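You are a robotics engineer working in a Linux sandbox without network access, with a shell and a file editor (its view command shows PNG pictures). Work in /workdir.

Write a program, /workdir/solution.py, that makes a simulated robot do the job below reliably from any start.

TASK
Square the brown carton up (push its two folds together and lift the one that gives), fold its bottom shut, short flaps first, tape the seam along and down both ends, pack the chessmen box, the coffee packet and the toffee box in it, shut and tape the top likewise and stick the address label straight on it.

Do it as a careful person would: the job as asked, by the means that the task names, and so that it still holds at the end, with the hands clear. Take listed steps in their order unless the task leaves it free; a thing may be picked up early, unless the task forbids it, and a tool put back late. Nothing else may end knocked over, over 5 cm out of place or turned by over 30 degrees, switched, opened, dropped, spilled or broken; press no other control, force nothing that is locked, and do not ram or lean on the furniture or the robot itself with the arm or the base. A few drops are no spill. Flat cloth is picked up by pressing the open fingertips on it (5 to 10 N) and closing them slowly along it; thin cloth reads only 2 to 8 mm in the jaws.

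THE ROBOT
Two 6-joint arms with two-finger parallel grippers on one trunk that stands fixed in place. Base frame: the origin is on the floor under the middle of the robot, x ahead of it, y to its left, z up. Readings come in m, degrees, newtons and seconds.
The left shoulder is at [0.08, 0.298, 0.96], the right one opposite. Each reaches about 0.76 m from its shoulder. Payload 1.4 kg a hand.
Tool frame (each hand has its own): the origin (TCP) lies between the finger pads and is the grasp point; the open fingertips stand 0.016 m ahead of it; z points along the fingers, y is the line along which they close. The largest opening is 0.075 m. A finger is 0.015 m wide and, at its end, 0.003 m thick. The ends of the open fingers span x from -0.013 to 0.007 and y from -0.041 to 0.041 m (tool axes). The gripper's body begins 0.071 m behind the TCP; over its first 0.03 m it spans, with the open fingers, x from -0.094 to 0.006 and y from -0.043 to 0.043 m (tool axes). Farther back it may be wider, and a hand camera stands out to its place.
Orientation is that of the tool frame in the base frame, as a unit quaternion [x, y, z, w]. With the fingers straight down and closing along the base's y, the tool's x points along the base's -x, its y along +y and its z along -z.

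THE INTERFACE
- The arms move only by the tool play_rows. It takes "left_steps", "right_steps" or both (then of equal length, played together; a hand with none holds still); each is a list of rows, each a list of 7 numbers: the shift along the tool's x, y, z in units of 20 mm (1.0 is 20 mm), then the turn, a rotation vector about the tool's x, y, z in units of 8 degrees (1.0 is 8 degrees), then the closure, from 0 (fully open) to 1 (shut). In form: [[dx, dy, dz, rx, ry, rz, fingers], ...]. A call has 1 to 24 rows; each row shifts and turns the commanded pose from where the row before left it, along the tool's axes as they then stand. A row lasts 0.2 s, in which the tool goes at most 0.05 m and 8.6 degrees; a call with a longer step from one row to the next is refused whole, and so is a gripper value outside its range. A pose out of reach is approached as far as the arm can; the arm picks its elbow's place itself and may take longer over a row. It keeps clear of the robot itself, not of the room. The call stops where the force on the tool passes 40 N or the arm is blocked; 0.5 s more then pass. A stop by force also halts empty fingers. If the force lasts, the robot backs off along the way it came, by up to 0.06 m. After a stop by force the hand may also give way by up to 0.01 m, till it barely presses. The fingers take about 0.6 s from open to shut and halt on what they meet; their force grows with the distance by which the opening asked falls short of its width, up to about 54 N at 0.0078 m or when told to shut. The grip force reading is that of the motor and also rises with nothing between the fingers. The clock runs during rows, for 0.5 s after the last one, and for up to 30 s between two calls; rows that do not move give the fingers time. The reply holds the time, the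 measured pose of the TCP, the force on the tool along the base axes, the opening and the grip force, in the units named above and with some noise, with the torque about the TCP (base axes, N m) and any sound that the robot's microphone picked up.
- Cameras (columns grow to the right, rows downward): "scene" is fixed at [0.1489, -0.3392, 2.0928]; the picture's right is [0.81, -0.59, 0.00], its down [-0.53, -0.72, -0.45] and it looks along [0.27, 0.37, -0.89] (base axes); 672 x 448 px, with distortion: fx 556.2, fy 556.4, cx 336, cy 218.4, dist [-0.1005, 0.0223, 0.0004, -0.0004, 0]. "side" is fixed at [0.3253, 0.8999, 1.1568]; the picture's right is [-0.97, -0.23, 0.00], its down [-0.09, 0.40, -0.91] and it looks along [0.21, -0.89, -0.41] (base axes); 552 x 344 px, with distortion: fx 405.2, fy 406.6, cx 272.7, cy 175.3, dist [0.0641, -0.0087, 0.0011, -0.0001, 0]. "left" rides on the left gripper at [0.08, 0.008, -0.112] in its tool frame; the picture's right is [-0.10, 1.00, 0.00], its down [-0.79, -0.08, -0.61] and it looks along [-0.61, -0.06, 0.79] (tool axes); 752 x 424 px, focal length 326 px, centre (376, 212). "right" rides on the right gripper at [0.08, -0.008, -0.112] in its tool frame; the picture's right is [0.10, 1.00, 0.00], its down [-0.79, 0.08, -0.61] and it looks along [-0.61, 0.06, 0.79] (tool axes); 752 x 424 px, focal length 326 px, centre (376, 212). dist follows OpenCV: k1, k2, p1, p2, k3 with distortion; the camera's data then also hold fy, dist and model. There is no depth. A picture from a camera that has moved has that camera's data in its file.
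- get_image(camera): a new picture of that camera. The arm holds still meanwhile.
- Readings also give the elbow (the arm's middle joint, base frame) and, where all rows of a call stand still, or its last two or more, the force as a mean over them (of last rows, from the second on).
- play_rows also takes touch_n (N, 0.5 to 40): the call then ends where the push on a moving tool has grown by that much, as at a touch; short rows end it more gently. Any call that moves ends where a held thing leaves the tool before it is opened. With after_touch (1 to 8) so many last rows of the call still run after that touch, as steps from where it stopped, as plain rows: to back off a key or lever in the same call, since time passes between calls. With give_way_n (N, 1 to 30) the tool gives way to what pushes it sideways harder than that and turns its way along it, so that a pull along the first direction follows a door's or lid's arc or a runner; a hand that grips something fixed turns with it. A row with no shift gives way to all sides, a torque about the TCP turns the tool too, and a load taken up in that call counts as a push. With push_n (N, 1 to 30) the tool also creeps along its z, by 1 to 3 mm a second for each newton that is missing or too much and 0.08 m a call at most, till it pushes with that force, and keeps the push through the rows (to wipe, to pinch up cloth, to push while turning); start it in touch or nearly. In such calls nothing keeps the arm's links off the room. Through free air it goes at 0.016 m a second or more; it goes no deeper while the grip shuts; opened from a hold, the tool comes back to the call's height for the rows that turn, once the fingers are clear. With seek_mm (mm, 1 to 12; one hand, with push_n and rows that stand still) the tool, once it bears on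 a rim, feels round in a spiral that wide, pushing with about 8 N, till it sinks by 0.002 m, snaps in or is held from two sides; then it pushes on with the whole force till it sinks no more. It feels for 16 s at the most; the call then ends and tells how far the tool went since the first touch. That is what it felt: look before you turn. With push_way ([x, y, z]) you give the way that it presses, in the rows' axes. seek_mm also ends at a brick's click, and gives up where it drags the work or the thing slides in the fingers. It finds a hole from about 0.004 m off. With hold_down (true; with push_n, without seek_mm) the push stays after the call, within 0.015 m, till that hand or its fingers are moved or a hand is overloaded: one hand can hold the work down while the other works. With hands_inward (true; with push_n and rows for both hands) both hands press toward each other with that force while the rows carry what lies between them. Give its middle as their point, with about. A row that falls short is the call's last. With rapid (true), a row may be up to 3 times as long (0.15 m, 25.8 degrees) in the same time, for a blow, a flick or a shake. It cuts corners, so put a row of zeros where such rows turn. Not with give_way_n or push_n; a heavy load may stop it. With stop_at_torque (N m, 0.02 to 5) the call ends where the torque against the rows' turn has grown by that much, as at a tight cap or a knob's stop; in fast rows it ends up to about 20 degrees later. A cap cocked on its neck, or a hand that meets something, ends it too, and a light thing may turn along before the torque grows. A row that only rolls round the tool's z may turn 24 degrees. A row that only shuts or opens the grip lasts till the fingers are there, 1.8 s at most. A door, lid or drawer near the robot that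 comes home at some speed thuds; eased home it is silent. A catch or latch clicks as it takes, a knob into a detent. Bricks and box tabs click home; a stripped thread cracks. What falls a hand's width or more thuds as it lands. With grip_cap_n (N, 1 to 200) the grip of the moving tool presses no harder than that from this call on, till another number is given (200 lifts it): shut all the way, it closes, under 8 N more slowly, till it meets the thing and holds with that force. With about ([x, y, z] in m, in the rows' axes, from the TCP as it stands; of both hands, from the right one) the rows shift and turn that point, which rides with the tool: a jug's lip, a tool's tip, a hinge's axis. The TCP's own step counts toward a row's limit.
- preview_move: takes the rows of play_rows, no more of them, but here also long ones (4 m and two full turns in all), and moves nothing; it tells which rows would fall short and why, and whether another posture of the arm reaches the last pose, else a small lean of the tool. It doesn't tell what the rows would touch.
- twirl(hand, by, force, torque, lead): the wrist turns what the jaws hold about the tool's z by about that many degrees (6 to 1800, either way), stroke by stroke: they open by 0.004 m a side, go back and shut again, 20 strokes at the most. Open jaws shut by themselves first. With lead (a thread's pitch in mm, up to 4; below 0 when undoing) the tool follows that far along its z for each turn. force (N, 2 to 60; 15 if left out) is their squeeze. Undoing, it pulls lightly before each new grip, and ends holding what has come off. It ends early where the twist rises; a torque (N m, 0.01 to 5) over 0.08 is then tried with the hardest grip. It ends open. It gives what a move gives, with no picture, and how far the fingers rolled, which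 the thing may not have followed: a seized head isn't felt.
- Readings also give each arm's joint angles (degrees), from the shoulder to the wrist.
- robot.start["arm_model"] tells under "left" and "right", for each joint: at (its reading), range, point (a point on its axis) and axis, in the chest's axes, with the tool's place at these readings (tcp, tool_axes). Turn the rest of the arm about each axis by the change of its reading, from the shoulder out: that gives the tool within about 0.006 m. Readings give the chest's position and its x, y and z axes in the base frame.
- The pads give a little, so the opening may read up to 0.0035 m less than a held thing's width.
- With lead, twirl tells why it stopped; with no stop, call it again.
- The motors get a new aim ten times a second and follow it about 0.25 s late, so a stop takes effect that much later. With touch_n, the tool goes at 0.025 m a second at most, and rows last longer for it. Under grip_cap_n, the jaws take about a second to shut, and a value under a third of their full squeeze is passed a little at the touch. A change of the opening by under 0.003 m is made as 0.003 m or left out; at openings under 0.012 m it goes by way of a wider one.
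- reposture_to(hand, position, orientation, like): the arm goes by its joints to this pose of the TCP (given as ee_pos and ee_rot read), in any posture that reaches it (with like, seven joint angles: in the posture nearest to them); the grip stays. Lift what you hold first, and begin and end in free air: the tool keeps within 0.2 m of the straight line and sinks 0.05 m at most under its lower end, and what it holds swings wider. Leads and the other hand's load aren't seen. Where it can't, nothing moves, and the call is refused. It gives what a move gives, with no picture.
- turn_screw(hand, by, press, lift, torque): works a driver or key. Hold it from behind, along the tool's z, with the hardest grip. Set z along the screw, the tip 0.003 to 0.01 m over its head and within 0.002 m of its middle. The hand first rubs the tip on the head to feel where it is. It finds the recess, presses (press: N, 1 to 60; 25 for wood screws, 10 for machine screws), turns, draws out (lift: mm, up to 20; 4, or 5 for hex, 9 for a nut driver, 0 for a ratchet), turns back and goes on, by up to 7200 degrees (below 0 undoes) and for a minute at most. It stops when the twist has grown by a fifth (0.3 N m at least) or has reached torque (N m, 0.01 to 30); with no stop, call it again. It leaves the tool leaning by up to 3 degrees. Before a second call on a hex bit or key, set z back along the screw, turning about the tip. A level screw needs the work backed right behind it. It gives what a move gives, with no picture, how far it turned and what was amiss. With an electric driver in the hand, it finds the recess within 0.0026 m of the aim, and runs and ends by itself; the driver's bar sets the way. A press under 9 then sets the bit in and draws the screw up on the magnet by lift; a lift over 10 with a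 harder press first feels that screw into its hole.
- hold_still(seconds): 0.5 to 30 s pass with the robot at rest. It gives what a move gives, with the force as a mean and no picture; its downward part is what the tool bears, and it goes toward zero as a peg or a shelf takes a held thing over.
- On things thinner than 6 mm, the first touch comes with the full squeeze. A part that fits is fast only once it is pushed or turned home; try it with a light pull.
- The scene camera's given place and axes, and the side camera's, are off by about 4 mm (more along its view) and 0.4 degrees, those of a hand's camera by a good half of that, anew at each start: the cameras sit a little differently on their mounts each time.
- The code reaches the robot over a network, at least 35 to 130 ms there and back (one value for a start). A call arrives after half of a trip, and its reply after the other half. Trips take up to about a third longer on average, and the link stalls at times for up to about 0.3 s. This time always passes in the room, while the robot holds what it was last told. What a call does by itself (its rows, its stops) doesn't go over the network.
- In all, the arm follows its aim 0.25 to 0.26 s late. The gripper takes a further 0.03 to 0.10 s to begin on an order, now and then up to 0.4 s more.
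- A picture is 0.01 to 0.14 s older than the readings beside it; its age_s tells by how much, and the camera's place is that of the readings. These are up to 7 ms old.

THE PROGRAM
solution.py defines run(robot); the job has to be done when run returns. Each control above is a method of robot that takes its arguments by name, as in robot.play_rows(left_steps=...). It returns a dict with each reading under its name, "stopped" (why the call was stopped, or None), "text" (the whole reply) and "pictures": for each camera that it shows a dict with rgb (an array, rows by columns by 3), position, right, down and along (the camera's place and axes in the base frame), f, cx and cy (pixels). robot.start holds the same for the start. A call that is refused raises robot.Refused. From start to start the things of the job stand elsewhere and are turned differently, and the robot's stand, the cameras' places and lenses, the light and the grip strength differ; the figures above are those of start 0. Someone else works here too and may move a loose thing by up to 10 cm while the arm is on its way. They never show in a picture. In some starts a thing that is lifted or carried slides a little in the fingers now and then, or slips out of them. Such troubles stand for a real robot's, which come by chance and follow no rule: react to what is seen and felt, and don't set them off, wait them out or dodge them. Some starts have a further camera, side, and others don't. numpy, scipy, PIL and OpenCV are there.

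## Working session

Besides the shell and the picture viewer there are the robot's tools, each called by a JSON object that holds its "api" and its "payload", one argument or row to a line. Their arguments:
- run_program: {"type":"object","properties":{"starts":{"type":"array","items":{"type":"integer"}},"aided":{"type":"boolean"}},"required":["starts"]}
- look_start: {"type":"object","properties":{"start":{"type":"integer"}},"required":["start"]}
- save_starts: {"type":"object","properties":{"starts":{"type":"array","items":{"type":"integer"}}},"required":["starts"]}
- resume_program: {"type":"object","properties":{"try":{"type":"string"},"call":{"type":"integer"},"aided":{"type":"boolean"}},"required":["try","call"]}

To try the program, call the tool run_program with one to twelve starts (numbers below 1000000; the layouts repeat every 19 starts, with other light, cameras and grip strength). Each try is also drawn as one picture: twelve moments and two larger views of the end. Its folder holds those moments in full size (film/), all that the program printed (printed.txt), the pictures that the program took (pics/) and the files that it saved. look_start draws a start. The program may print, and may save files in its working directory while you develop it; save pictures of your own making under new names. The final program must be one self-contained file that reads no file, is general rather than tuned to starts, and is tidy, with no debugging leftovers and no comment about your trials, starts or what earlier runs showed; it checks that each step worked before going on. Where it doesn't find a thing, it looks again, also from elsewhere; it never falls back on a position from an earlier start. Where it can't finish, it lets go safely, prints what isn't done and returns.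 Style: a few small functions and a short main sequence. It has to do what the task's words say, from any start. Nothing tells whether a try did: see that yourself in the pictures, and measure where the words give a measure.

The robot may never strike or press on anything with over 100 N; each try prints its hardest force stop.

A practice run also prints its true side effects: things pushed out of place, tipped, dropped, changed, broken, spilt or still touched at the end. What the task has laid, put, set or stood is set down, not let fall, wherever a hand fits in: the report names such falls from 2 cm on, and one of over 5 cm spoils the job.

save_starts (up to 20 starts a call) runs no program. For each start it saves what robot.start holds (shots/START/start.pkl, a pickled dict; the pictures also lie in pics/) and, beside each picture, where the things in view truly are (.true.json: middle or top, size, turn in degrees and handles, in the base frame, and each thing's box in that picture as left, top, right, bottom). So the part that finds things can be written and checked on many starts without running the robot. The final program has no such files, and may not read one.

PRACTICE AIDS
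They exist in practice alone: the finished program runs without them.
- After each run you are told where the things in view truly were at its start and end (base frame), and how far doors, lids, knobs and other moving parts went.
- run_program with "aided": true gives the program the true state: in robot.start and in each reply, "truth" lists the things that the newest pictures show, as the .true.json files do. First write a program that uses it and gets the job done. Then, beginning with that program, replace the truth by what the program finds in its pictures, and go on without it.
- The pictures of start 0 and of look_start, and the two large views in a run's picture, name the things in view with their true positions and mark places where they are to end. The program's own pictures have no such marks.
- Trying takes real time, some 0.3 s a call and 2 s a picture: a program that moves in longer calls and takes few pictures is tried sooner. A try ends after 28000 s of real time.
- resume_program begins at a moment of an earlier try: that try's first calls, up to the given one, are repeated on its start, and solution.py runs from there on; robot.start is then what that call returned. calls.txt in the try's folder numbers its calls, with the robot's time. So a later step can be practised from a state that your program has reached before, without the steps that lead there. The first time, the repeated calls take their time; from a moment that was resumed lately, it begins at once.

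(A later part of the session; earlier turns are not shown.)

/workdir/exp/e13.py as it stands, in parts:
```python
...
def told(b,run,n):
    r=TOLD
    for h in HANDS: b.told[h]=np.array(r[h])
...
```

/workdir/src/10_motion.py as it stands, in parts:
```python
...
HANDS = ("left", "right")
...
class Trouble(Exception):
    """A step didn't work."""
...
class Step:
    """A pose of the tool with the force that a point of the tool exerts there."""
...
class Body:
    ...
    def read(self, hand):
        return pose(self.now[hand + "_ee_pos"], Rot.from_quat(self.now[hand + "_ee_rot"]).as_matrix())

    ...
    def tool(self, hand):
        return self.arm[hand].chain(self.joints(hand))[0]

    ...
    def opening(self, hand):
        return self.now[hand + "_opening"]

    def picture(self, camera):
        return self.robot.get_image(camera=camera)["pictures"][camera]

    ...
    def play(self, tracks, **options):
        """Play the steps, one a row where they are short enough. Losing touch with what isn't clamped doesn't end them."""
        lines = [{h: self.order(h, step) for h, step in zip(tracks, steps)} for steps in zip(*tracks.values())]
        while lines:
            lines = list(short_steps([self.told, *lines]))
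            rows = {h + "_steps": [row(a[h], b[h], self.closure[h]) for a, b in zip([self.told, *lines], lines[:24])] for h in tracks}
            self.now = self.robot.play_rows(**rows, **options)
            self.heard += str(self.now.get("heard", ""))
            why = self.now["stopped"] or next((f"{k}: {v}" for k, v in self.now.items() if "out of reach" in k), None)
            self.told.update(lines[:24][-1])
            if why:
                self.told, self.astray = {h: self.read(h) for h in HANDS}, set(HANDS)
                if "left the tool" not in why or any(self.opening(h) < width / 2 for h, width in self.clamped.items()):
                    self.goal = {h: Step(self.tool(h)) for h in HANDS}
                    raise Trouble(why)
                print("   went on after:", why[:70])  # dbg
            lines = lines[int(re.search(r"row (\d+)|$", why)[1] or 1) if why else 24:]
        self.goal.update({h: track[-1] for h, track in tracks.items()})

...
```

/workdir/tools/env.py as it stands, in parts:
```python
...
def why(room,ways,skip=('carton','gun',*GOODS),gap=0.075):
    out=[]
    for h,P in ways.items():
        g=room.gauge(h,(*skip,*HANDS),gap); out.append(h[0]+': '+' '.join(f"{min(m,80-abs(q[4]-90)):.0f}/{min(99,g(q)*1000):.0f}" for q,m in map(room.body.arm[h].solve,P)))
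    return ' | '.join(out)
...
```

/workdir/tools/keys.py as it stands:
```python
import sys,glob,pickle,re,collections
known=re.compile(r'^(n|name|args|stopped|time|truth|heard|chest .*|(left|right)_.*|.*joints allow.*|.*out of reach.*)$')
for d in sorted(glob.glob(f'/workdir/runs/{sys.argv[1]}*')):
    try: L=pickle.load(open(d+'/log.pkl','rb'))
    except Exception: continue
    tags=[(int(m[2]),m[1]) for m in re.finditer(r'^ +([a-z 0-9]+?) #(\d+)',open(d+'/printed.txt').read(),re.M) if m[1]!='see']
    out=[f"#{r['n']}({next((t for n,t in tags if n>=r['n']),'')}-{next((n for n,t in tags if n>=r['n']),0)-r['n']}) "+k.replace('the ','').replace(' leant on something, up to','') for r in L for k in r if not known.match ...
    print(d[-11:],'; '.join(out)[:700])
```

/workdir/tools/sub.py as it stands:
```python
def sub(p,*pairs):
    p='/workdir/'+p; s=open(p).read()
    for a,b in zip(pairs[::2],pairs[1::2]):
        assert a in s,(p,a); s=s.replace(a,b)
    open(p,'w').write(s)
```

```bash
cd /workdir; cat tools/brief.sh; tools/brief.sh 088 1 14 | cut -c1-210; python3 tools/keys.py 088 | cut -c1-220
```

```text
#!/bin/bash
# brief.sh RUNPREFIX [context lines] : steps and troubles only
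for d in /workdir/runs/$1*; do echo "#### $(basename $d)"; grep -v "roller #" $d/printed.txt | sed 's/  */ /g; s/ (the readings are.*//; s/the force on the tool passed its limit/force/; s/ z=[-0-9.]*//; s/un=\[0 0 0 0\] //; s/un=\[90 90 90 90\] //' | grep -B${2:-0} -E "^Trouble|^ at |^Not done|^[A-Za-z]*Error|label off|hangs" --no-group-separator | cut -c1-170 | uniq -c | sed 's/^ *1 //' | head -${3:-40}; grep "^==" $d/printed.txt | tail -1; done
#### 088_start100
 started #273 [0.425 0.128 0.867] yaw=43.8 a=87 un=[10 1 1 0] ov=[ 3 89 10 95] | l [-25 19 -26] 9d F=[-10 6 -2] o=0.0 | r [15 -8 3] 4d F=[ 5 -6 6] o=28.2 
Trouble: the long flap catches on a short one
 at step/fold/fold_near #274 [0.0, 27.5] 
 sight (1.0, -0.4)
 hangs 0.86 [-2.1 -0.2 1.1 0.1 -2.4 -0.1 -0.6]
 see #797 label met=0.98/0 [0.421 0.12 0.848] yaw=43 err=[2 4 3] 0.5
 label off [0.003 0.367]
== 13 put the tape gun back #797 t=1394 cpu=116
#### 088_start102
 span 0.3419 0.0045
Trouble: the fingertips miss the folds
 at step/square/open_up/require #131 [0.0, 74.6] 
 span 0.3415 0.007
Trouble: the fingertips miss the folds
 at step/square/open_up/require #151 [0.0, 74.6] 
 span 0.3424 0.0075
Trouble: the fingertips miss the folds
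 at step/square/open_up/require #171 [0.0, 74.6] 
 started #279 [0.427 0.099 0.865] yaw=47.4 a=87 un=[12 1 0 0] ov=[ 4 91 35 92] | l [-15 13 -14] 5d F=[-8 7 7] o=0.0 | r [11 -5 4] 3d F=[ 5 -2 4] o=28.1 
Trouble: the long flap catches on a short one
 at step/fold/fold_near #280 [0.0, 27.6] 
 sight (1.0, -0.3)
 hangs 0.69 [-0.3 -0.5 1.7 0.1 -0. -0.1 -1.4]
== 13 put the tape gun back #770 t=1288 cpu=84
#### 088_start103
 (7, 22) #133 [0.424 0.172 0.746] yaw=-80.8 a=2 ov=[0 0 0 0] | l [ -3 -60 36] 18d F=[2 2 0] o=0.0 | r [-5 64 41] 18d F=[-6 -5 0] o=75.0 
Trouble: a fingertip slips off its fold
 at step/square/open_up #134 [0.0, 75.0] 
 see #390 chessm met=0.63/3 [0.436 0.017 0.761] yaw=46 err=[-88 -86 0] -14.3
Trouble: the chessmen box has moved
 at pack/stow/pick/confirm/require #396 [75.0, 75.0] snap
 sight (1.0, -0.4)
 hangs 0.98 [ 0. 0.3 0. 0.1 -0.5 -0.1 -0.6]
 see #667 label met=0.94/0 [0.428 0.099 0.848] yaw=47 err=[-4 1 3] -0.3
 label off [0.002 0.429]
== 13 put the tape gun back #667 t=1162 cpu=79
#### 088_start104
 sight (1.0, -0.4)
 hangs 0.79 [ 3.6 -0.2 -0.3 0.1 -0.2 -0.1 -0.8]
 see #670 label met=0.96/0 [0.425 0.091 0.848] yaw=47 err=[-6 0 3] 0.2
 label off [0.003 0.231]
== 13 put the tape gun back #670 t=1123 cpu=81
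#### 088_start105
 see #456 toffee met=0.80/1 [0.471 0.1 0.757] yaw=-1 err=[-17 3 0] -4.1
Trouble: the toffee box has moved
 at pack/stow/pick/confirm/require #462 [74.7, 75.0] snap
 sight (1.0, -0.4)
 hangs 0.86 [-1.9 0.7 4.1 0. -2.1 -0.1 -0.9]
 see #655 label met=0.83/0 [0.407 0.132 0.848] yaw=43 err=[-9 3 3] 0.5
 label off [0.001 0.063]
== 13 put the tape gun back #655 t=1127 cpu=90
#### 088_start106
 see #554 toffee met=0.72/2 [0.485 0.045 0.757] yaw=42 err=[16 15 0] 0.1
Trouble: the toffee box has moved
 at pack/stow/pick/confirm/require #554 [74.9, 74.9] snap
 sight (1.0, -0.3)
 hangs 0.93 [-2.2 -0.6 -1.8 0.1 -0.9 -0.1 -1.4]
 see #731 label met=0.99/0 [0.467 0.098 0.848] yaw=43 err=[-1 1 3] 0.7
 label off [0.001 0.545]
== 13 put the tape gun back #731 t=1202 cpu=87
#### 088_start107
 put #91 | l [-1 1 1] 0d F=[-4 -7 -1] o=21.8 
Trouble: a pose is out of reach
 at step/make_room/shift/pick/move/play/order/order/require #102 [50.8, 75.0] 
 put #410 | r [ 3 2 10] 1d F=[-4 -2 2] o=56.5 
Trouble: the coffee packet has moved
 at pack/stow/pick/confirm/require #423 [74.8, 74.6] snap
 sight (1.0, -0.4)
 hangs 0.48 [ 5. -1. 4.2 0.1 -0.8 -0.1 -2.6]
 see #654 label met=1.00/0 [0.416 0.092 0.848] yaw=48 err=[-5 1 3] -0.2
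 label off [0.007 0.804]
== 13 put the tape gun back #654 t=1087 cpu=79
#### 088_start108
 see #145 carton met=1.02/1 [0.407 0.207 0.745] yaw=-83.5 a=1 ov=[0 0 0 0] err=[-3 2 -1] 0.2 a-1
Trouble: stopped in row 3 (left hand): force at 40 N
 at step/square/open_up/push/pair/move/play #151 [0.0, 75.0] 
 see #462 carton met=0.91/1 [0.398 0.29 0.794] yaw=48.6 a=92 ov=[2 3 3 1] err=[-4 1 1] 0.3 a-1
Trouble: the right hand has no proper grip
 at pack/shift/pick/clamp/require #469 [75.0, 0.0] snap
 sight (0.81, -0.4)
 hangs 0.83 [ 0.7 -0.8 -2.1 0.1 -0.3 -0.1 -1.3]
 see #706 label met=0.92/0 [0.435 0.137 0.848] yaw=47 err=[-5 -1 3] 0.3
 label off [0.002 0.635]
== 13 put the tape gun back #706 t=1186 cpu=86
#### 088_start109
 inside ches [ -98 -136 -30] y29 t0
Trouble: there is no room to stick the label on
 at address/ready_label/require #720 [74.8, 75.1] snap
 sight (0.98, -0.4)
 hangs 0.86 [ 3.1 0.8 -5.6 0.1 -0. -0.1 0.1]
 see #788 label met=0.92/0 [0.424 0.109 0.848] yaw=49 err=[ 0 -1 3] -0.1
 label off [0.003 0.132]
== 13 put the tape gun back #788 t=1320 cpu=117
#### 088_start112
 inside
Trouble: there is no room to stick the label on
 at address/ready_label/require #652 [74.8, 75.1] snap
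 see #657 carton met=0.88/1 [0.417 0.139 0.794] yaw=47.4 a=91 ov=[90 90 90 90] err=[-5 2 3] 0.4 a-1
Trouble: there is no room to stick the label on
 at address/ready_label/require #657 [74.8, 75.1] snap
 sight (1.0, -0.4)
 hangs 0.77 [ 1. -0.5 -2. 0. -0. -0.1 -1.2]
 see #730 label met=0.84/0 [0.43 0.106 0.848] yaw=35 err=[-7 1 3] 0.3
 label off [0.006 0.241]
== 13 put the tape gun back #730 t=1255 cpu=128
#### 088_start113
 sight (1.0, -0.4)
 hangs 0.46 [ 1.7 -0.3 -0.7 0. 5.4 -0. -0.2]
 see #618 label met=0.90/0 [0.432 0.093 0.848] yaw=43 err=[-4 1 3] 0.5
 label off [0.004 4.665]
== 13 put the tape gun back #618 t=1053 cpu=72
#### 088_start95
 sight (1.0, -0.4)
 hangs 0.95 [-0.5 0. 2.7 0. -1.2 -0.1 -1.3]
 see #620 label met=0.96/0 [0.409 0.098 0.848] yaw=46 err=[-6 3 3] -0.1
 label off [0.001 0.126]
== 13 put the tape gun back #620 t=1126 cpu=79
88_start100 
88_start102 
88_start103 
88_start104 
88_start105 
88_start106 
88_start107 
88_start108 #151(on top-29) stops so far; #151(on top-29) stopped in row 3 (left hand); #152(on top-28) stops so far; #153(on top-27) stops so far; #154(on top-26) stops so far; #155(on top-25) stops so far; #156(on top-
88_start109 #393(down-9) stopped in row 2 (left hand)
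88_start112 
88_start113 
088_start95 
```

```bash
cd /workdir && sed -n '/== 8 /,/== 11 /p' runs/088_start109/printed.txt | cut -c1-200
```

```text
== 8 pack the chessmen box #344 t=620 cpu=64
  see #351 carton met=0.93/1 [0.408 0.118 0.794] yaw=48.0 z=1.00 a=92 un=[90 90 90 90] ov=[2 3 2 1] err=[ 2 -1  1] 0.0 a-1
  see #351 coffee met=0.00/3 [ 0.485 -0.311  0.76 ] yaw=37 err=[ 5 12  0] -1.0
  bring right 0 [0.408 0.118 0.794] yaw=48.0 z=1.00 a=92 un=[90 90 90 90] ov=[2 3 2 1] -> [0.39 0.25] (1.0, 0.04)
  see #356 carton met=0.91/1 [0.408 0.117 0.794] yaw=48.0 z=1.00 a=92 un=[90 90 90 90] ov=[2 2 2 1] err=[ 2 -1  1] 0.1 a-0
 held #358 [0.405 0.118 0.793] yaw=48.0 z=1.00 a=92 un=[90 90 90 90] ov=[2 1 1 0] | r [-2  0  2] 0d F=[2 2 0] o=2.6 
  see #365 carton met=0.95/1 [0.392 0.256 0.794] yaw=48.8 z=1.00 a=92 un=[90 90 90 90] ov=[3 3 2 1] err=[2 0 1] 0.5 a-1
  see #372 chessm met=0.79/1 [ 0.52  -0.149  0.761] yaw=-90 err=[ 2 12  0] 0.0
 gripped #374  | r [0 2 1] 0d F=[-2 -1  0] o=54.8 
 put #377  | r [-2  3  3] 1d F=[ 1  0 -1] o=54.8 
 gripped #392  | l [1 0 3] 0d F=[-5  3  0] o=54.8 
   went on after: stopped in row 2 (left hand): the held thing left the tool; the comman
  see #400 carton met=0.89/1 [0.392 0.256 0.794] yaw=48.3 z=1.00 a=92 un=[90 90 90 90] ov=[2 3 2 1] err=[2 0 1] 0.1 a-0
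 down #402 [0.39  0.256 0.793] yaw=48.2 z=1.00 a=92 un=[90 90 90 90] ov=[1 1 1 0] | l [ 1 -2  3] 1d F=[0 0 1] o=0.0 
 stowed #404 [0.39  0.256 0.793] yaw=48.2 z=1.00 a=92 un=[90 90 90 90] ov=[1 1 1 0] | l [0 0 0] 0d F=[7 1 2] o=62.1 
    inside ches [-182 -224  -31] y33 t0
== 9 pack the coffee packet #404 t=694 cpu=69
  see #411 carton met=0.92/1 [0.392 0.256 0.794] yaw=48.6 z=1.00 a=92 un=[90 90 90 90] ov=[3 4 2 1] err=[3 0 1] 0.4 a-1
 gripped #420  | r [0 0 0] 0d F=[-1  0  0] o=55.4 
 put #423  | r [-1  0 18] 0d F=[ 3  2 22] o=55.4 
  see #429 coffee met=0.62/3 [ 0.427 -0.037  0.76 ] yaw=40 err=[  8   4 -42] 0.4
  see #435 coffee met=0.63/3 [ 0.421 -0.049  0.76 ] yaw=40 err=[  2  -8 -42] -0.5
 gripped #437  | l [ 8 -4 15] 3d F=[-2 -2 16] o=55.4 
  see #444 carton met=0.89/1 [0.392 0.256 0.794] yaw=48.5 z=1.00 a=92 un=[90 90 90 90] ov=[2 4 2 1] err=[2 1 1] 0.3 a-0
 down #446 [0.39  0.256 0.793] yaw=48.5 z=1.00 a=92 un=[90 90 90 90] ov=[1 1 1 0] | l [ 1 -1  3] 1d F=[-2  0  0] o=55.4 
 stowed #448 [0.388 0.259 0.793] yaw=49.5 z=1.00 a=92 un=[90 90 90 90] ov=[1 1 1 0] | l [0 0 0] 0d F=[ 0  1 -2] o=63.5 
    inside ches [-188 -224  -31] y32 t0 coff [-17  23 -26] y-0 t0
== 10 pack the toffee box #448 t=753 cpu=73
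  see #455 carton met=0.92/1 [0.39  0.26  0.794] yaw=50.1 z=1.00 a=92 un=[90 90 90 90] ov=[2 4 2 1] err=[2 1 1] 0.6 a-1
 gripped #462  | r [ 0 -1  0] 0d F=[-1  0  2] o=49.0 
 put #465  | r [-1  0  2] 0d F=[-5 -4  0] o=49.0 
 gripped #479  | l [0 0 0] 0d F=[1 0 0] o=49.0 
  see #485 carton met=0.84/1 [0.39  0.26  0.794] yaw=49.5 z=1.00 a=92 un=[90 90 90 90] ov=[2 4 2 1] err=[2 1 1] 0.1 a-0
 down #487 [0.388 0.259 0.793] yaw=49.5 z=1.00 a=92 un=[90 90 90 90] ov=[1 1 1 0] | l [ 0 -1  4] 0d F=[-1  0  1] o=49.0 
 stowed #489 [0.388 0.259 0.793] yaw=49.5 z=1.00 a=92 un=[90 90 90 90] ov=[1 1 1 0] | l [ 1  0 -1] 0d F=[ 0  0 -2] o=57.1 
    inside ches [-188 -224  -31] y32 t0 coff [-17  23 -26] y-0 t0 toff [-16   1  11] y1 t0
== 11 shut and tape the top #489 t=808 cpu=77
```

```bash
cd /workdir && python3 - <<'E'
import pickle
L=pickle.load(open('runs/088_start109/log.pkl','rb'))
for r in L:
    if 391<=r['n']<=403 and r['name']!='get_image': print(r['n'],r['name'],r.get('time'),r.get('left_opening'),r.get('left_gripper_force'),r.get('stopped'),r.get('heard'))
import glob
print()
for d in sorted(glob.glob('runs/08[1-8]_*')):
    try: L=pickle.load(open(d+'/log.pkl','rb'))
    except Exception: continue
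    for i,r in enumerate(L):
        if r.get('stopped') and 'left the tool' in r['stopped']:
            h='left' if 'left hand' in r['stopped'] else 'right'
            nx=[x for x in L[i+1:i+8] if h+'_opening' in x][:2]
            pv=[x for x in L[max(0,i-8):i] if h+'_opening' in x][-1:]
            print(d[5:],r['n'],h,[x[h+'_opening'] for x in pv],r[h+'_opening'],[x[h+'_opening'] for x in nx],r['stopped'][:24],r.get('heard'))
E
cat src/27_look.py
```

```text
391 play_rows 672.9 0.0751 0.0 None None
392 play_rows 676.1 0.0548 15.8 None None
393 play_rows 677.7 0.0412 0.0 stopped in row 2 (left hand): the held thing left the tool; the commanded pose is now the measured one None
394 play_rows 679.0 0.022 0.0 None None
395 reposture_to 679.8 0.0101 0.1 None None
396 play_rows 683.6 0.0 30.4 None None
401 play_rows 687.3 0.0 30.7 None None
402 play_rows 689.1 0.0 30.6 None None
403 play_rows 690.3 0.0621 0.2 None None

081_start64 658 left [0.022] 0.0 [0.0, 0.0] stopped in row 3 (left h None
081_start67 489 left [0.0574] 0.0568 [0.0568, 0.0568] stopped in row 3 (left h None
081_start68 267 right [0.0286] 0.0276 [0.0276, 0.0027] stopped in row 5 (right  None
081_start71 454 left [0.0611] 0.0556 [0.0555, 0.0554] stopped in row 2 (left h None
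081_start72 250 left [0.0217] 0.0 [0.0, 0.03] stopped in row 5 (left h None
084_start89 252 left [0.0219] 0.0 [0.0, 0.0299] stopped in row 6 (left h None
085_start76 418 left [0.0627] 0.0254 [0.0056, 0.036] stopped in row 1 (left h None
085_start86 113 left [0.0493] 0.017 [0.0062, 0.036] stopped in row 2 (left h None
085_start89 107 right [0.0576] 0.0364 [0.0224, 0.0116] stopped in row 2 (right  None
085_start89 293 left [0.0219] 0.0 [0.0, 0.0299] stopped in row 5 (left h None
088_start109 393 left [0.0548] 0.0412 [0.022, 0.0101] stopped in row 2 (left h None


def viewpoint(target, azimuth, slant, distance, roll=0):
    """The tool's pose from which its camera sees the target beyond the fingertips."""
    return back(pose(target, leaning(azimuth, slant) @ turn(Z, roll)), distance) @ inv(pose((0.08, 0, -0.112), aim((-0.36, 0, 0.93), X)))


REST = {"left": viewpoint((0.44, 0.15, 0.8), -60, 52, 0.46, 15), "right": viewpoint((0.44, 0.15, 0.8), 72, 58, 0.6, -20)}


def rest(b, room, *hands):
    for hand in hands:
        if not np.allclose(b.goal[hand].T, REST[hand], atol=1e-4):
            room.travel(hand, REST[hand], rest=1)
        if b.closure[hand]:
            b.grip(hand, 0, 2)


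def look(b):
    return [View(b, camera) for camera in b.mount]


def look_around(b, room, hand, target, count):
    """Pictures of a place by one hand, from postures that differ as much as they can."""
    arm, clearance, rng = b.arm[hand], room.gauge(hand, gap=0.075), np.random.default_rng(1)
    postures, views = [], []
    for azimuth, slant, roll, distance in rng.uniform((-180, 5, -180, 0.3), (180, 50, 180, 0.45), (1500, 4)):
        q, margin = arm.solve(viewpoint(target, azimuth, slant, distance, roll))
        if margin > 10 and abs(q[4] - 90) < 60 and clearance(q) > 0.05:
            postures.append(q)
    visited = [np.mean(postures, axis=0)] if postures else []
    for _ in postures[:count]:
        visited.append(max(postures, key=lambda q: np.linalg.norm((q - visited) / np.std(postures, axis=0).clip(1), axis=1).min()))
        room.travel(hand, arm.chain(visited[-1])[0], keep=0.04, rest=1)
        views.append(View(b, hand))
    return views


def calibrate(b, views, *things):
    """Find the joints' offsets and the arms' and cameras' true seats from pictures of flat things, and with them those things."""
    cameras = list(b.mount)
    seats = [[0.002, 0.002, 0.003] + [0.25] * 3 if c in HANDS else [0.004, 0.004, 0.008] + [0.4] * 3 for c in cameras]
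    spread = np.ravel([[0.6, 0.5, 0.5, 2.5, 2.5, 2.5], [0.01, 0.004, 0.004, 0.35, 0.35, 0.01]] * 2 + seats + [thing.spread()[:6] for thing in things])

    def placed(x):
        return [thing.moved(thing.pose @ nudge(d)) for thing, d in zip(things, x.reshape(-1, 6)[-len(things):])]

    def model(x):
        x = x.reshape(-1, 6)
        b.arm["left"].adjust(*x[:2])
        b.arm["right"].adjust(*x[2:4])
        b.mount = dict(zip(cameras, x[4:]))
        return [at(eye, boxes) for boxes, eye in product([thing.boxes() for thing in placed(x)], [inv(view.eye()) for view in views])]

    x, met = fit(views * len(things), [v.score(thing.colour) for thing in things for v in views], model, spread, (0.05, 0.04, 0.025, 0.015, 0.008, 0.005, 0.003, 0.003))
    for view in views:
        view.place()
    b.goal = {h: Step(b.tool(h)) for h in HANDS}
    print("calibrated", round(met, 2), *np.round(x.reshape(-1, 6)[:4] * ([[1] * 6, [1e3] * 3 + [1] * 3] * 2), 1))  # dbg
    require(met > 0.6, "the pictures don't agree")
    return placed(x)


def find_table(views):
    places = cells((0, 0.7), (-0.8, 1), TABLE)
    grey = np.ma.masked_invalid(fuse(views, [v.score("grey") for v in views], places))
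    near = (grey[4:] - grey[:-4])[:90, 80:290].mean(1).argmax() + 2
    rise = (grey[:, 4:] - grey[:, :-4])[near + 5:].mean(0)
    right, left = places[0, [rise[:95].argmax() + 2, rise[280:].argmin() + 282], 1]
    return Thing(np.eye(4), block((places[near, 0, 0], 1), (right, left), (0.5, TABLE)))


def cloud(views):
    """Points of printed detail that two hand cameras' pictures agree on."""
    marks, points = [], []
    for view in views:
        mask = view.cover([block((0.5, 1), (-0.2, 0.55), (TABLE, 1.02))]) & ~view.hidden
        keys, looks = cv2.SIFT_create(700, contrastThreshold=0.02).detectAndCompute(np.uint8(np.clip(170 * view.rgb.mean(2), 0, 255)), np.uint8(mask))
        if view.camera in HANDS and len(keys) > 1:
            marks.append((view.pose[:3, 3], np.c_[(cv2.KeyPoint_convert(keys) - view.centre) / view.focal, np.ones(len(keys))] @ view.pose[:3, :3].T, looks))
    for (p, rays_p, looks_p), (q, rays_q, looks_q) in combinations(marks, 2):
        for first, second in cv2.BFMatcher().knnMatch(looks_p, looks_q, 2):
            if first.distance < 0.8 * second.distance:
                u, v = unit(rays_p[first.queryIdx]), unit(rays_q[first.trainIdx])
                s, t = np.linalg.lstsq(np.c_[u, -v], q - p, rcond=None)[0]
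                if u @ v < 0.98 and np.linalg.norm(p + s * u - q - t * v) < 0.003:
                    points.append(p + s * u)
    return np.reshape(points, (-1, 3))


def find_leaflet(views):
    points = cloud(views)
    points = points[distances(points, np.array([block((0.5, 1.1), (-0.25, 0.6), (TABLE + 0.05, 1.02))]))[:, 0] < 0]
    require(len(points) > 10, "the leaflet isn't found")
    planes = [(np.abs((points - p) @ turn(Z, yaw) @ turn(Y, 28) @ X) < 0.005, yaw) for p in points[::1 + len(points) // 100] for yaw in range(-25, 26)]
    on, yaw = max(planes, key=lambda plane: plane[0].sum())
    x, y, z = (points[on] @ turn(Z, yaw)).T
    right, left = np.sort(y)[[1, -2]]
    foot = turn(Z, yaw) @ (np.median(x - (z - TABLE) * np.tan(np.radians(28))), (right + left) / 2, TABLE)
    half = max(0.215, 0.39 - (left - right) / 2)
    return Thing(pose(foot, turn(Z, yaw)), block((0, 0.03), (-half, half), (0, 0.3)) @ turn(Y, -28))


def refine(views, scores, thing, spread):
    """The share of a thing's outline that is met once it is fitted to the pictures, and the fitted thing."""
    def model(x):
        boxes = thing.varied(x).boxes()[:thing.coloured]
        return [view.local(boxes) for view in views]

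    x, met = fit(views, scores, model, spread, (0.02, 0.012, 0.006, 0.004))
    return met, thing.varied(x)


def locate(room, name, views, guesses, roam=0.14):
    """Bring a thing's pose up to date if these pictures show it within so far of one of the guesses, the likeliest first."""
    def rated(guess, rank):
        met, thing = refine(views, scores, guess, guess.spread())
        free = distances(np.array([[*thing.pose[:2, 3], TABLE + 0.004]]), solids).min() > 0
        return free * met - 0.03 * min(rank, 2) - 0.1 * (min(effort(thing.pose, g.pose) for g in guesses) > 0.1), thing

    others = [thing for other, thing in room.things.items() if other not in (name, "table", "leaflet", *room.lost) and (name, other) != ("label", "feeder")]
    middle, colour = guesses[0].pose[:3, 3], guesses[0].colour
    scores = [v.score(colour, [box for t in others if v.local(t.pose[:3, 3])[2] < v.local(middle)[2] or {t.colour, colour} == {"brown", "wood"} for box in t.boxes()]) for v in views]
    low, high = room.things["table"].parts[0, [0, 7], :2]
    area = np.c_[np.maximum(middle[:2] - roam, low + 0.04), np.minimum(middle[:2] + roam, high - 0.04)]
    taken = solids = np.concatenate([thing.solid() for thing in (*others, room.things["leaflet"])])
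    yaws = range(-90, 90, 9) if name in GOODS else range(-180, 180, 8) if name in room.lost - {"label"} else range(-54, 55, 6)
    found = [rated(guess, rank) for rank, guess in enumerate(guesses)]
    for rank, guess in [*enumerate(guesses)] * 2:
        if max(met for met, _ in found) < 0.7:
            guess = search(views, scores, guess, area, yaws, taken)
            found.append(rated(guess, rank))
            taken = np.r_[taken, [guess.pose[:3, 3] + (CUBE - 0.5) * (0.03, 0.03, 0.3)]] if rank == len(guesses) - 1 else taken
    met, thing = max(found, key=lambda f: f[0])
    report(room, name, thing, met, len(found))  # dbg
    if met > 0.48:
        room.things[name] = room.seen[name] = thing
        room.lost.discard(name)
        if name == "label":
            room.things["feeder"] = Thing(thing.pose, FEEDER)
    return met > 0.48


def find(b, room, name, *guesses):
    """Look for a thing where it was or may be now; failing that, look for it everywhere, also from elsewhere with the free hands."""
    guesses, views = list(guesses) or [room.things[name]], look(b)
    if not locate(room, name, views, guesses):
        room.lost.add(name)
        if not locate(room, name, views, guesses, roam=1):
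            for hand in HANDS:
                if b.closure[hand] < 1 and not b.goal[hand].wrench.any():
                    views += look_around(b, room, hand, guesses[0].pose[:3, 3], 2)
                    rest(b, room, hand)
            require(locate(room, name, views + look(b), guesses, roam=1), f"the {name} isn't found")
    return room.things[name]


def postures(room):
    """How the carton may be by now: as intended, as last seen, or with its walls or long flaps sprung back."""
    c, seen = room.things["carton"], room.seen["carton"]
    sprung = [Carton(c.pose, c.angle, c.under, c.over * (0.55, 1, 0.55, 1))] * bool(c.over[2] > 70 and not room.sealed)
    return [c] + [seen] * (seen is not c) + sprung + [c.varied(change * np.eye(11)[6]) for change in (-25, -50, -70) if seen.angle < 78 and c.angle + change > 0]


def survey(b, room):
    """Calibrate the arms and find everything on the table."""
    room.things = {"unseen": Thing(np.eye(4), [block((0.1, 1), (-0.7, 0.9), (0.5, 0.82)), block((0.57, 1), (-0.2, 0.55), (0.5, 1.02))])}
    rest(b, room, *sorted(HANDS, key=lambda h: -b.tool(h)[2, 3]))
    views = look(b)
    carton = search(views, [v.score("brown") for v in views], MODELS["carton"], ((0.15, 0.75), (-0.4, 0.6)), range(-60, 61, 6))
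    for hand, side in zip(HANDS, (0.5, -0.22)):
        for target, count in ((carton.pose[:3, 3], 7), ((0.38, side, TABLE), 2)):
            views += look_around(b, room, hand, target, count) + [View(b, "scene")]
        rest(b, room, hand)
    room.seen["carton"], = calibrate(b, views, carton)
    room.things = dict(room.seen, table=find_table(views), leaflet=find_leaflet(views))
    for name in ("gun", "label", *GOODS):
        guess = MODELS[name].moved(pose(carton.pose[:3, 3] * (1, 1, 0)) @ MODELS[name].pose)
        if not locate(room, name, views, [guess], roam=1):
            find(b, room, name, guess)
    for hand in HANDS:
        views += look_around(b, room, hand, room.things["label"].pose[:3, 3], 3)
        rest(b, room, hand)
    room.things["carton"], room.things["label"] = calibrate(b, views, room.things["carton"], room.things["label"])
```

View /workdir/runs/088_start95/film.png

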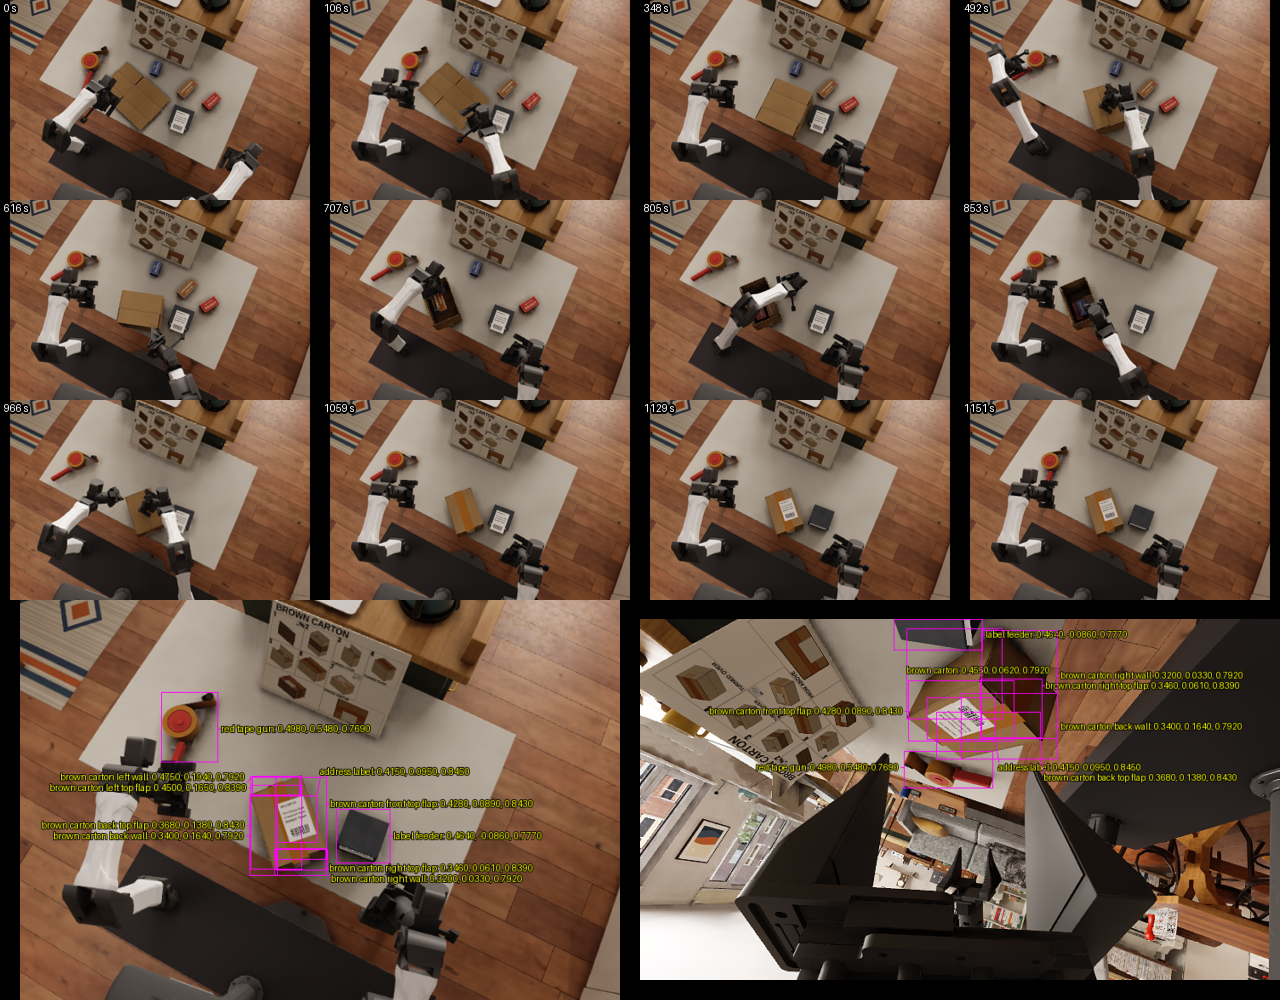

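```bash
cd /workdir && python3 - <<'E'
exec(open('tools/sub.py').read())
sub('src/10_motion.py','''            self.told.update(lines[:24][-1])
            if why:
                self.told, self.astray = {h: self.read(h) for h in HANDS}, set(HANDS)
                if "left the tool" not in why or any(self.opening(h) < width / 2 for h, width in self.clamped.items()):
                    self.goal = {h: Step(self.tool(h)) for h in HANDS}
                    raise Trouble(why)
                print("   went on after:", why[:70])  # dbg
''','''            self.told.update(lines[:24][-1])
            if why:
                self.told, self.astray = {h: self.read(h) for h in HANDS}, set(HANDS)
                print("   stop:", why[:70])  # dbg
            if why and "left the tool" not in why or not all(map(self.holds, self.clamped)):
                self.goal = {h: Step(self.tool(h)) for h in HANDS}
                self.clamped = {h: width * self.holds(h) for h, width in self.clamped.items()}
                raise Trouble(why or "a thing has slipped from the fingers")
''','''    def picture(self, camera):''','''    def holds(self, hand):
        return self.opening(hand) > 0.8 * self.clamped[hand] - 0.001

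    def picture(self, camera):''')
E
grep -n "clamped" src/*.py | cut -c1-200; sed -n 95,175p tools/env.py; grep -B3 -A3 "hangs" runs/088_start113/printed.txt runs/088_start107/printed.txt | cut -c1-200
```

```text
src/10_motion.py:183:        self.robot, self.now, self.heard, self.clamped, self.astray = robot, robot.start, "", {}, set()
src/10_motion.py:208:        return self.opening(hand) > 0.8 * self.clamped[hand] - 0.001
src/10_motion.py:218:        """Play the steps, one a row where they are short enough. Losing touch with what isn't clamped doesn't end them."""
src/10_motion.py:230:            if why and "left the tool" not in why or not all(map(self.holds, self.clamped)):
src/10_motion.py:232:                self.clamped = {h: width * self.holds(h) for h, width in self.clamped.items()}
src/10_motion.py:277:        self.clamped.pop(hand, None)
src/30_hand.py:37:    b.clamped[hand] = b.opening(hand)
src/80_main.py:5:    if hand in room.held and hand in b.clamped and b.opening(hand) > 0.01:
src/80_main.py:7:    elif hand in b.clamped or b.closure[hand] == 1 and b.opening(hand) > 0.001:
src/90_debug.py:154:        vars(b).update({"clamped": {}, "astray": set(), **state["body"]}, robot=robot, now=now)
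    return b,room
def why(room,ways,skip=('carton','gun',*GOODS),gap=0.075):
    out=[]
    for h,P in ways.items():
        g=room.gauge(h,(*skip,*HANDS),gap); out.append(h[0]+': '+' '.join(f"{min(m,80-abs(q[4]-90)):.0f}/{min(99,g(q)*1000):.0f}" for q,m in map(room.body.arm[h].solve,P)))
    return ' | '.join(out)
def moment(run,n):
    """Body and room of a run after call n, the views of the look that ends there, and the truth."""
    d=sorted(glob.glob(f'/workdir/runs/{run}*'))[0]; st=revive(pickle.loads(pickle.load(open(d+'/states.pkl','rb'))[n]))
    [a.adjust(a.offset,np.r_[a.shift,0,0,0]) for a in st["body"]["arm"].values() if hasattr(a,"shift")]
    b=object.__new__(Body); vars(b).update(st['body']); room=Room(b); vars(room).update(st['room'])
    L=pickle.load(open(d+'/log.pkl','rb')); I=[r for r in L if r['name']=='get_image']
    files=sorted(glob.glob(d+'/pics/*.png'),key=lambda f:int(os.path.basename(f).split('_')[0]))[-len(I):]; V=[]; T={}
    for r in L:
        if r['n']>n: break
        if 'left_ee_pos' in r: b.now=r
        T.update({t['name']:t for t in r.get('truth') or []})
        V=V+[(r['args']['camera'],files[[i['n'] for i in I].index(r['n'])])] if r['name']=='get_image' else []
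    views=[]
    for c,f in V: b.picture=lambda c:loadpic(f); views.append(View(b,c)); views[-1].file=f
    b.robot=type('R',(),dict(truth=list(T.values()),n=n)); return b,room,views,T
def crop(view,p,r=0.2,w=330,im=None):
    """A square cut-out around a point."""
    im=cv2.imread(view.file) if im is None else im; u=view.project(np.array(p,float)); s=view.focal[0]*r/view.local(p)[2]
    return cv2.warpAffine(im,np.array([[2*s/w,0,u[0]-s],[0,2*s/w,u[1]-s]]),(w,w),flags=cv2.WARP_INVERSE_MAP|cv2.INTER_CUBIC)
def crops(moments,r=0.2,w=330,name='carton',cols=None):
    ims=[]
    for run,n in moments:
        b,room,V,T=moment(run,n); t=truly(b,name) or room.things[name]
        ims+=[cv2.putText(crop(v,t.pose[:3,3],r,w),f'{run[-2:]} #{n} {v.camera}',(3,12),0,0.45,(0,255,255),1) for v in V]
    sheet(ims,cols or len(V),w)
def calls(run,a,z):
    d=sorted(glob.glob(f'/workdir/runs/{run}*'))[0]
    return [r for r in pickle.load(open(d+'/log.pkl','rb')) if a<=r['n']<=z]
_world=world
def world(s):
    if s<19: return _world(s)
    st=revive(pickle.load(open(f'/workdir/v/states/{s}.pkl','rb'))); b=Body(Fake(s%19)); vars(b).update(st['body']); room=Room(b); vars(room).update(st['room'])
    room.things={n:MODELS[n].moved(t.pose) if n in MODELS else t for n,t in room.things.items()}
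    return b,room
def plan(room,extra=(),s=600):
    """Top view."""
    im=np.full((int(0.9*s),int(1.4*s),3),255,np.uint8); px=lambda p:np.int32(np.c_[(0.85-p[:,1])*s,(1-p[:,0])*s])
    for x in np.arange(0.2,1,0.1): cv2.putText(im,f'{x:.1f}',(0,int((1-x)*s)+4),0,0.35,(0,0,0))
    for y in np.arange(-0.5,0.85,0.1): cv2.putText(im,f'{y:.1f}',(int((0.85-y)*s)-8,10),0,0.35,(0,0,0))
    for col,D in (((0,160,0),room.places),((0,0,0),room.things),((0,0,255),dict(enumerate(extra)))):
        for n,t in D.items():
            for B in t.solid(): cv2.polylines(im,[cv2.convexHull(px(B))],True,col,1)
            cv2.putText(im,str(n)[:4],tuple(px(t.solid()[0]).mean(0).astype(int)-[12,0]),0,0.35,col)
    return im
runs/088_start113/printed.txt- under #589 [0.414 0.111 0.791] yaw=48.3 z=1.00 a=92 un=[90 90 90 90] ov=[90 93 90 90] | r [-1  0 -3] 0d F=[ 2 -1 -2] o=43.9 
runs/088_start113/printed.txt- pinched #590 [0.414 0.111 0.791] yaw=48.3 z=1.00 a=92 un=[90 90 90 90] ov=[90 93 90 90] | r [2 1 1] 1d F=[-1  1  2] o=0.0 
runs/088_start113/printed.txt-   sight (1.0, -0.4)
runs/088_start113/printed.txt:   hangs 0.46 [ 1.7 -0.3 -0.7  0.   5.4 -0.  -0.2]
runs/088_start113/printed.txt-  see #597 carton met=0.83/1 [0.411 0.112 0.794] yaw=48.6 z=1.00 a=91 un=[90 90 90 90] ov=[90 90 90 90] err=[-4  2  3] 0.3 a-1
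runs/088_start113/printed.txt- laid #599 [0.414 0.111 0.792] yaw=48.3 z=1.00 a=92 un=[90 90 90 90] ov=[90 93 90 90] | r [ 1  0 -1] 0d F=[0 0 1] o=0.0 
runs/088_start113/printed.txt- out #602 [0.414 0.111 0.792] yaw=48.3 z=1.00 a=92 un=[90 90 90 90] ov=[90 93 90 90] | l [-5  4 -7] 1d F=[0 0 9] o=30.4 | r [-1  0 -3] 0d F=[ 0  0 -2] o=14.0 
--
runs/088_start107/printed.txt- under #625 [0.404 0.114 0.792] yaw=47.2 z=1.00 a=92 un=[90 90 90 90] ov=[90 91 90 90] | r [ 1 -3  3] 1d F=[ 0 -1 -2] o=44.0 
runs/088_start107/printed.txt- pinched #626 [0.404 0.114 0.792] yaw=47.2 z=1.00 a=92 un=[90 90 90 90] ov=[90 91 90 90] | r [ 2 -4  5] 1d F=[1 0 0] o=0.0 
runs/088_start107/printed.txt-   sight (1.0, -0.4)
runs/088_start107/printed.txt:   hangs 0.48 [ 5.  -1.   4.2  0.1 -0.8 -0.1 -2.6]
runs/088_start107/printed.txt-  see #633 carton met=0.82/1 [0.4   0.115 0.794] yaw=47.4 z=1.00 a=91 un=[90 90 90 90] ov=[90 90 90 90] err=[-5  1  3] 0.2 a-1
runs/088_start107/printed.txt- laid #635 [0.404 0.114 0.792] yaw=47.2 z=1.00 a=92 un=[90 90 90 90] ov=[90 91 90 90] | r [-1 -2  1] 0d F=[-1 -1  2] o=0.0 
runs/088_start107/printed.txt- out #638 [0.404 0.114 0.792] yaw=47.1 z=1.00 a=92 un=[90 90 90 90] ov=[90 91 90 90] | l [-4  0 -8] 2d F=[-1  0  8] o=29.7 | r [-1 -2 -1] 1d F=[ 5  1 -1] o=14.1 
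```

```bash
cd /workdir && cat src/20_vision.py
```

```text
def ramp(value, low, high):
    return np.clip((value - low) / (high - low), 0, 1)


def sample(image, uv):
    flat = np.asarray(uv, np.float32).reshape(len(uv), -1, 2)
    return cv2.remap(image, flat[..., 0], flat[..., 1], cv2.INTER_LINEAR, borderValue=np.nan).reshape(np.shape(uv)[:-1])


class View:
    """A picture, its camera and the part of it that the robot hides."""

    def __init__(self, body, camera):
        picture = body.picture(camera)
        self.body, self.camera, self.given = body, camera, camera_pose(picture)
        self.focal = np.array([picture["f"], picture.get("fy", picture["f"])])
        self.centre = np.array([picture["cx"], picture["cy"]]) - 0.5
        self.dist = picture.get("dist", np.zeros(5))
        self.read = {h: self.given @ inv(body.lens[h]) if h == camera else body.read(h) for h in HANDS}
        self.gaps = {h: body.opening(h) for h in HANDS}
        rgb = cv2.GaussianBlur(picture["rgb"].astype(np.float32), (0, 0), 0.7)
        self.size = rgb.shape[:2]
        self.place()
        table = self.cover([block((0.2, 0.8), (-0.5, 0.7), (TABLE, TABLE))]) & ~self.hidden
        grey = (np.ptp(rgb, axis=2) < 0.2 * rgb.max(2)) & (rgb.max(2) > 60)
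        grey = rgb[grey & table if (grey & table).sum() > 2000 else grey]
        self.rgb = rgb / (np.median(grey / grey.mean(1, keepdims=True), axis=0) * np.median(grey) if len(grey) else np.float32(150))

    def eye(self):
        T = self.given
        if self.camera in HANDS:
            arm = self.body.arm[self.camera]
            T = arm.chain(arm.sense(self.read[self.camera]))[0] @ self.body.lens[self.camera]
        return T @ nudge(self.body.mount[self.camera])

    def place(self):
        self.pose = self.eye()
        self.hidden = self.cover([*TRUNK] + [s for h, arm in self.body.arm.items() for s in hulls(arm, arm.sense(self.read[h]), self.gaps[h])])

    def pixels(self, p):
        """Where points in the camera's own frame show."""
        k1, k2, p1, p2, k3 = self.dist
        x, y = np.moveaxis(p[..., :2] / np.maximum(p[..., 2:], 0.004), -1, 0)
        r = np.minimum(x * x + y * y, 1.5)
        g = 1 + r * (k1 + r * (k2 + r * k3))
        return np.stack([x * g + 2 * p1 * x * y + p2 * (r + 2 * x * x), y * g + p1 * (r + 2 * y * y) + 2 * p2 * x * y], -1) * self.focal + self.centre

    def local(self, p):
        return at(inv(self.pose), p)

    def project(self, p):
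        return self.pixels(self.local(p))

    def cover(self, shapes):
        """The mask of convex shapes, given by their corners."""
        mask = np.zeros(self.size, np.uint8)
        for p in map(self.local, shapes):
            front, behind = p[p[:, 2] > 0.03], p[p[:, 2] <= 0.03, None]
            if len(front):
                cuts = front + (behind - front) * (front[:, 2:] - 0.03) / (front - behind)[..., 2:]
                cv2.fillConvexPoly(mask, cv2.convexHull(self.pixels(np.vstack([front, *cuts])).round().astype(np.int32)), 1)
        return mask > 0

    def score(self, colour, cover=()):
        """How much each pixel has of a colour; NaN where it is hidden."""
        r, g, b = np.moveaxis(self.rgb, -1, 0)
        warmth, hue = (r - b) / (np.maximum(r, b) + 0.08), (g - b) / np.maximum(r - b, 0.01)
        ramps = {"brown": [(warmth, 0.1, 0.45), (hue, 0.36, 0.5)], "wood": [(warmth, 0.08, 0.32), (hue, 0.15, 0.3)],
                 "red": [(warmth, 0.08, 0.35), (hue, 0.35, 0.2)], "warm": [(warmth, 0.1, 0.5)], "blue": [(warmth, -0.04, -0.22)],
                 "tape": [(warmth, 0, 1)], "grey": [(abs(warmth), 0.35, 0.1), (g, 0.35, 0.55)], "white": [(b, 0.45, 1.1)]}[colour]
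        return np.where(self.hidden | self.cover(cover), np.nan, np.prod([ramp(*args) for args in ramps], axis=0)).astype(np.float32)


def outline(view, boxes, spacing=4):
    """Points on the silhouette of boxes, as weights on their corners, with their outward normals."""
    corners = boxes.reshape(-1, 3)
    pairs = (EDGES + 8 * np.arange(len(boxes))[:, None, None]).reshape(-1, 2)
    along = np.diff(view.pixels(corners)[pairs], axis=1)[:, 0]
    length = np.linalg.norm(along, axis=1)
    counts = np.minimum(length / spacing, 24).astype(int) * (length > 2 * spacing) * (corners[pairs, 2] > 0.02).all(1)
    edge = np.repeat(np.arange(len(pairs)), counts)
    s = np.concatenate([(np.arange(n) + 0.5) / max(n, 1) for n in counts])
    weights = np.zeros((len(edge), len(corners)))
    weights[np.arange(len(edge))[:, None], pairs[edge]] = np.column_stack([1 - s, s])
    uv = view.pixels(weights @ corners)
    normal = along[edge][:, ::-1] * [1, -1] / length[edge, None]
    covered = np.zeros((2, len(uv)), bool)
    for box in boxes:
        hull = cv2.convexHull(view.pixels(box).astype(np.float32))[:, 0]
        side = np.roll(hull, -1, 0) - hull
        for gap in (0.05, 3, -0.05, -3):
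            d = (uv + gap * normal)[:, None] - hull
            covered[int(gap < 0)] |= (side[:, 0] * d[..., 1] - side[:, 1] * d[..., 0] >= 0).all(1)
    normal[covered[0]] *= -1
    keep = covered[0] != covered[1]
    return weights[keep], normal[keep]


def match(view, score, boxes, reach):
    """Pairs outline points with the nearest clear fall of the score; also tells how many of them are in view."""
    weights, normal = outline(view, boxes)
    p = weights @ boxes.reshape(-1, 3)
    scale = view.focal[0] / p[:, 2]
    reach = np.clip(reach * scale, 2.5, 60)
    steps = np.arange(-4.5 - int(reach.max(initial=3)), 5 + int(reach.max(initial=3)), 0.5)
    line = view.pixels(p)[:, None] + steps[:, None] * normal[:, None]
    values = sample(score, line) if len(p) else line[..., 0]
    near = values[:, 5:-11] + values[:, 7:-9] - values[:, 9:-7] - values[:, 11:-5]
    wide = values[:, 2:-14] - values[:, 14:-2]
    merit = np.nan_to_num((near + wide) * (wide > 0.25))
    far = np.abs(steps[8:-8]) / reach[:, None]
    merit *= (merit >= maximum_filter1d(merit, 7)) * (far < 1) * (1 - 0.6 * far)
    found = merit.max(1) > 0
    target = line[np.arange(len(p)), merit.argmax(1) + 8]
    return [a[found] for a in (weights, normal, target, reach)], np.isfinite(wide[:, wide.shape[1] // 2]).sum()


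def fit(views, scores, model, spread, reaches):
    """Adjust x from zero until model(x), boxes in each camera's frame, lies on the pictured outlines.

    Returns x and the share of the outline that is met."""
    x = np.zeros(len(spread))
    for reach in reaches:
        seen, shown = zip(*(match(view, score, boxes, reach) for view, score, boxes in zip(views, scores, model(x))))

        def misses(x):
            return np.concatenate([((v.pixels(w @ b.reshape(-1, 3)) - t) * n).sum(1) / r for v, b, (w, n, t, r) in zip(views, model(x), seen)])

        r, step = misses(x), 0 * x
        J = np.column_stack([(misses(x + 0.01 * d) - r) / 0.01 for d in np.diag(spread)])
        for scale in (1, 0.5, 0.3, 0.2, 0.2, 0.2):
            w = 3 / (1 + ((r + J @ step) / scale) ** 2) ** 1.5
            H = J.T * w @ J + np.eye(len(x))
            step = -np.linalg.solve(H, J.T @ (w * r) + x / spread)
        x += step * spread
    return x, len(r) / max(sum(shown), 20)


CELL = 0.005


def cells(x, y, z):
    return np.stack(np.broadcast_arrays(*np.mgrid[x[0]:x[1] + CELL / 2:CELL, y[0]:y[1] + CELL / 2:CELL], z), -1)


def fuse(views, scores, points):
    """The mean score of points over the views that show them, the steeper the weightier; NaN where none does."""
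    layers = np.array([sample(score, view.project(points)) for view, score in zip(views, scores)])
    rays = np.array([view.pose[:3, 3] - points for view in views]) ** 2
    weights = np.isfinite(layers) * (rays[..., 2] / rays.sum(-1)) ** 2
    return np.nansum(layers * weights, 0) / np.where(weights.any(0), weights.sum(0), np.nan)


def search(views, scores, thing, area, yaws, taken=TRUNK):
    """The thing, shifted within an area and turned so that its colour fills it and doesn't surround it."""
    solid, middle = thing.solid(), thing.pose[:3, 3] * (1, 1, 0)
    low, high = solid[..., 2].min(), solid[..., 2].max()
    n = 5 + int(np.linalg.norm((solid - middle)[..., :2], axis=-1).max() / CELL)
    rim, places = np.array([-n, n]) * CELL, cells(*area, low + 0.004)
    merit = np.tile(-1.0 * (distances(places.reshape(-1, 3), taken).min(1) < 0.012).reshape(places.shape[:2]), (len(yaws), 1, 1))
    for z in low + (high - low) * np.linspace(0.72, 0.1, 1 + int((high - low) / 0.07)):
        layer, local = np.nan_to_num(fuse(views, scores, cells(*(area + rim), z)), nan=0.4), cells(rim, rim, z)
        for sums, yaw in zip(merit, yaws):
            d = distances(middle + local.reshape(-1, 3) @ turn(Z, yaw), solid).min(1).reshape(local.shape[:2])
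            inside, ring = d < 0.001, (d > 0.004) & (d < 0.018)
            sums += cv2.filter2D(layer, -1, inside / inside.sum() - ring / ring.sum())[n:, n:][:len(sums), :sums.shape[1]]
    k, i, j = np.unravel_index(merit.argmax(), merit.shape)
    return thing.moved(pose(places[i, j] * (1, 1, 0), turn(Z, yaws[k])) @ pose(-middle) @ thing.pose)
```

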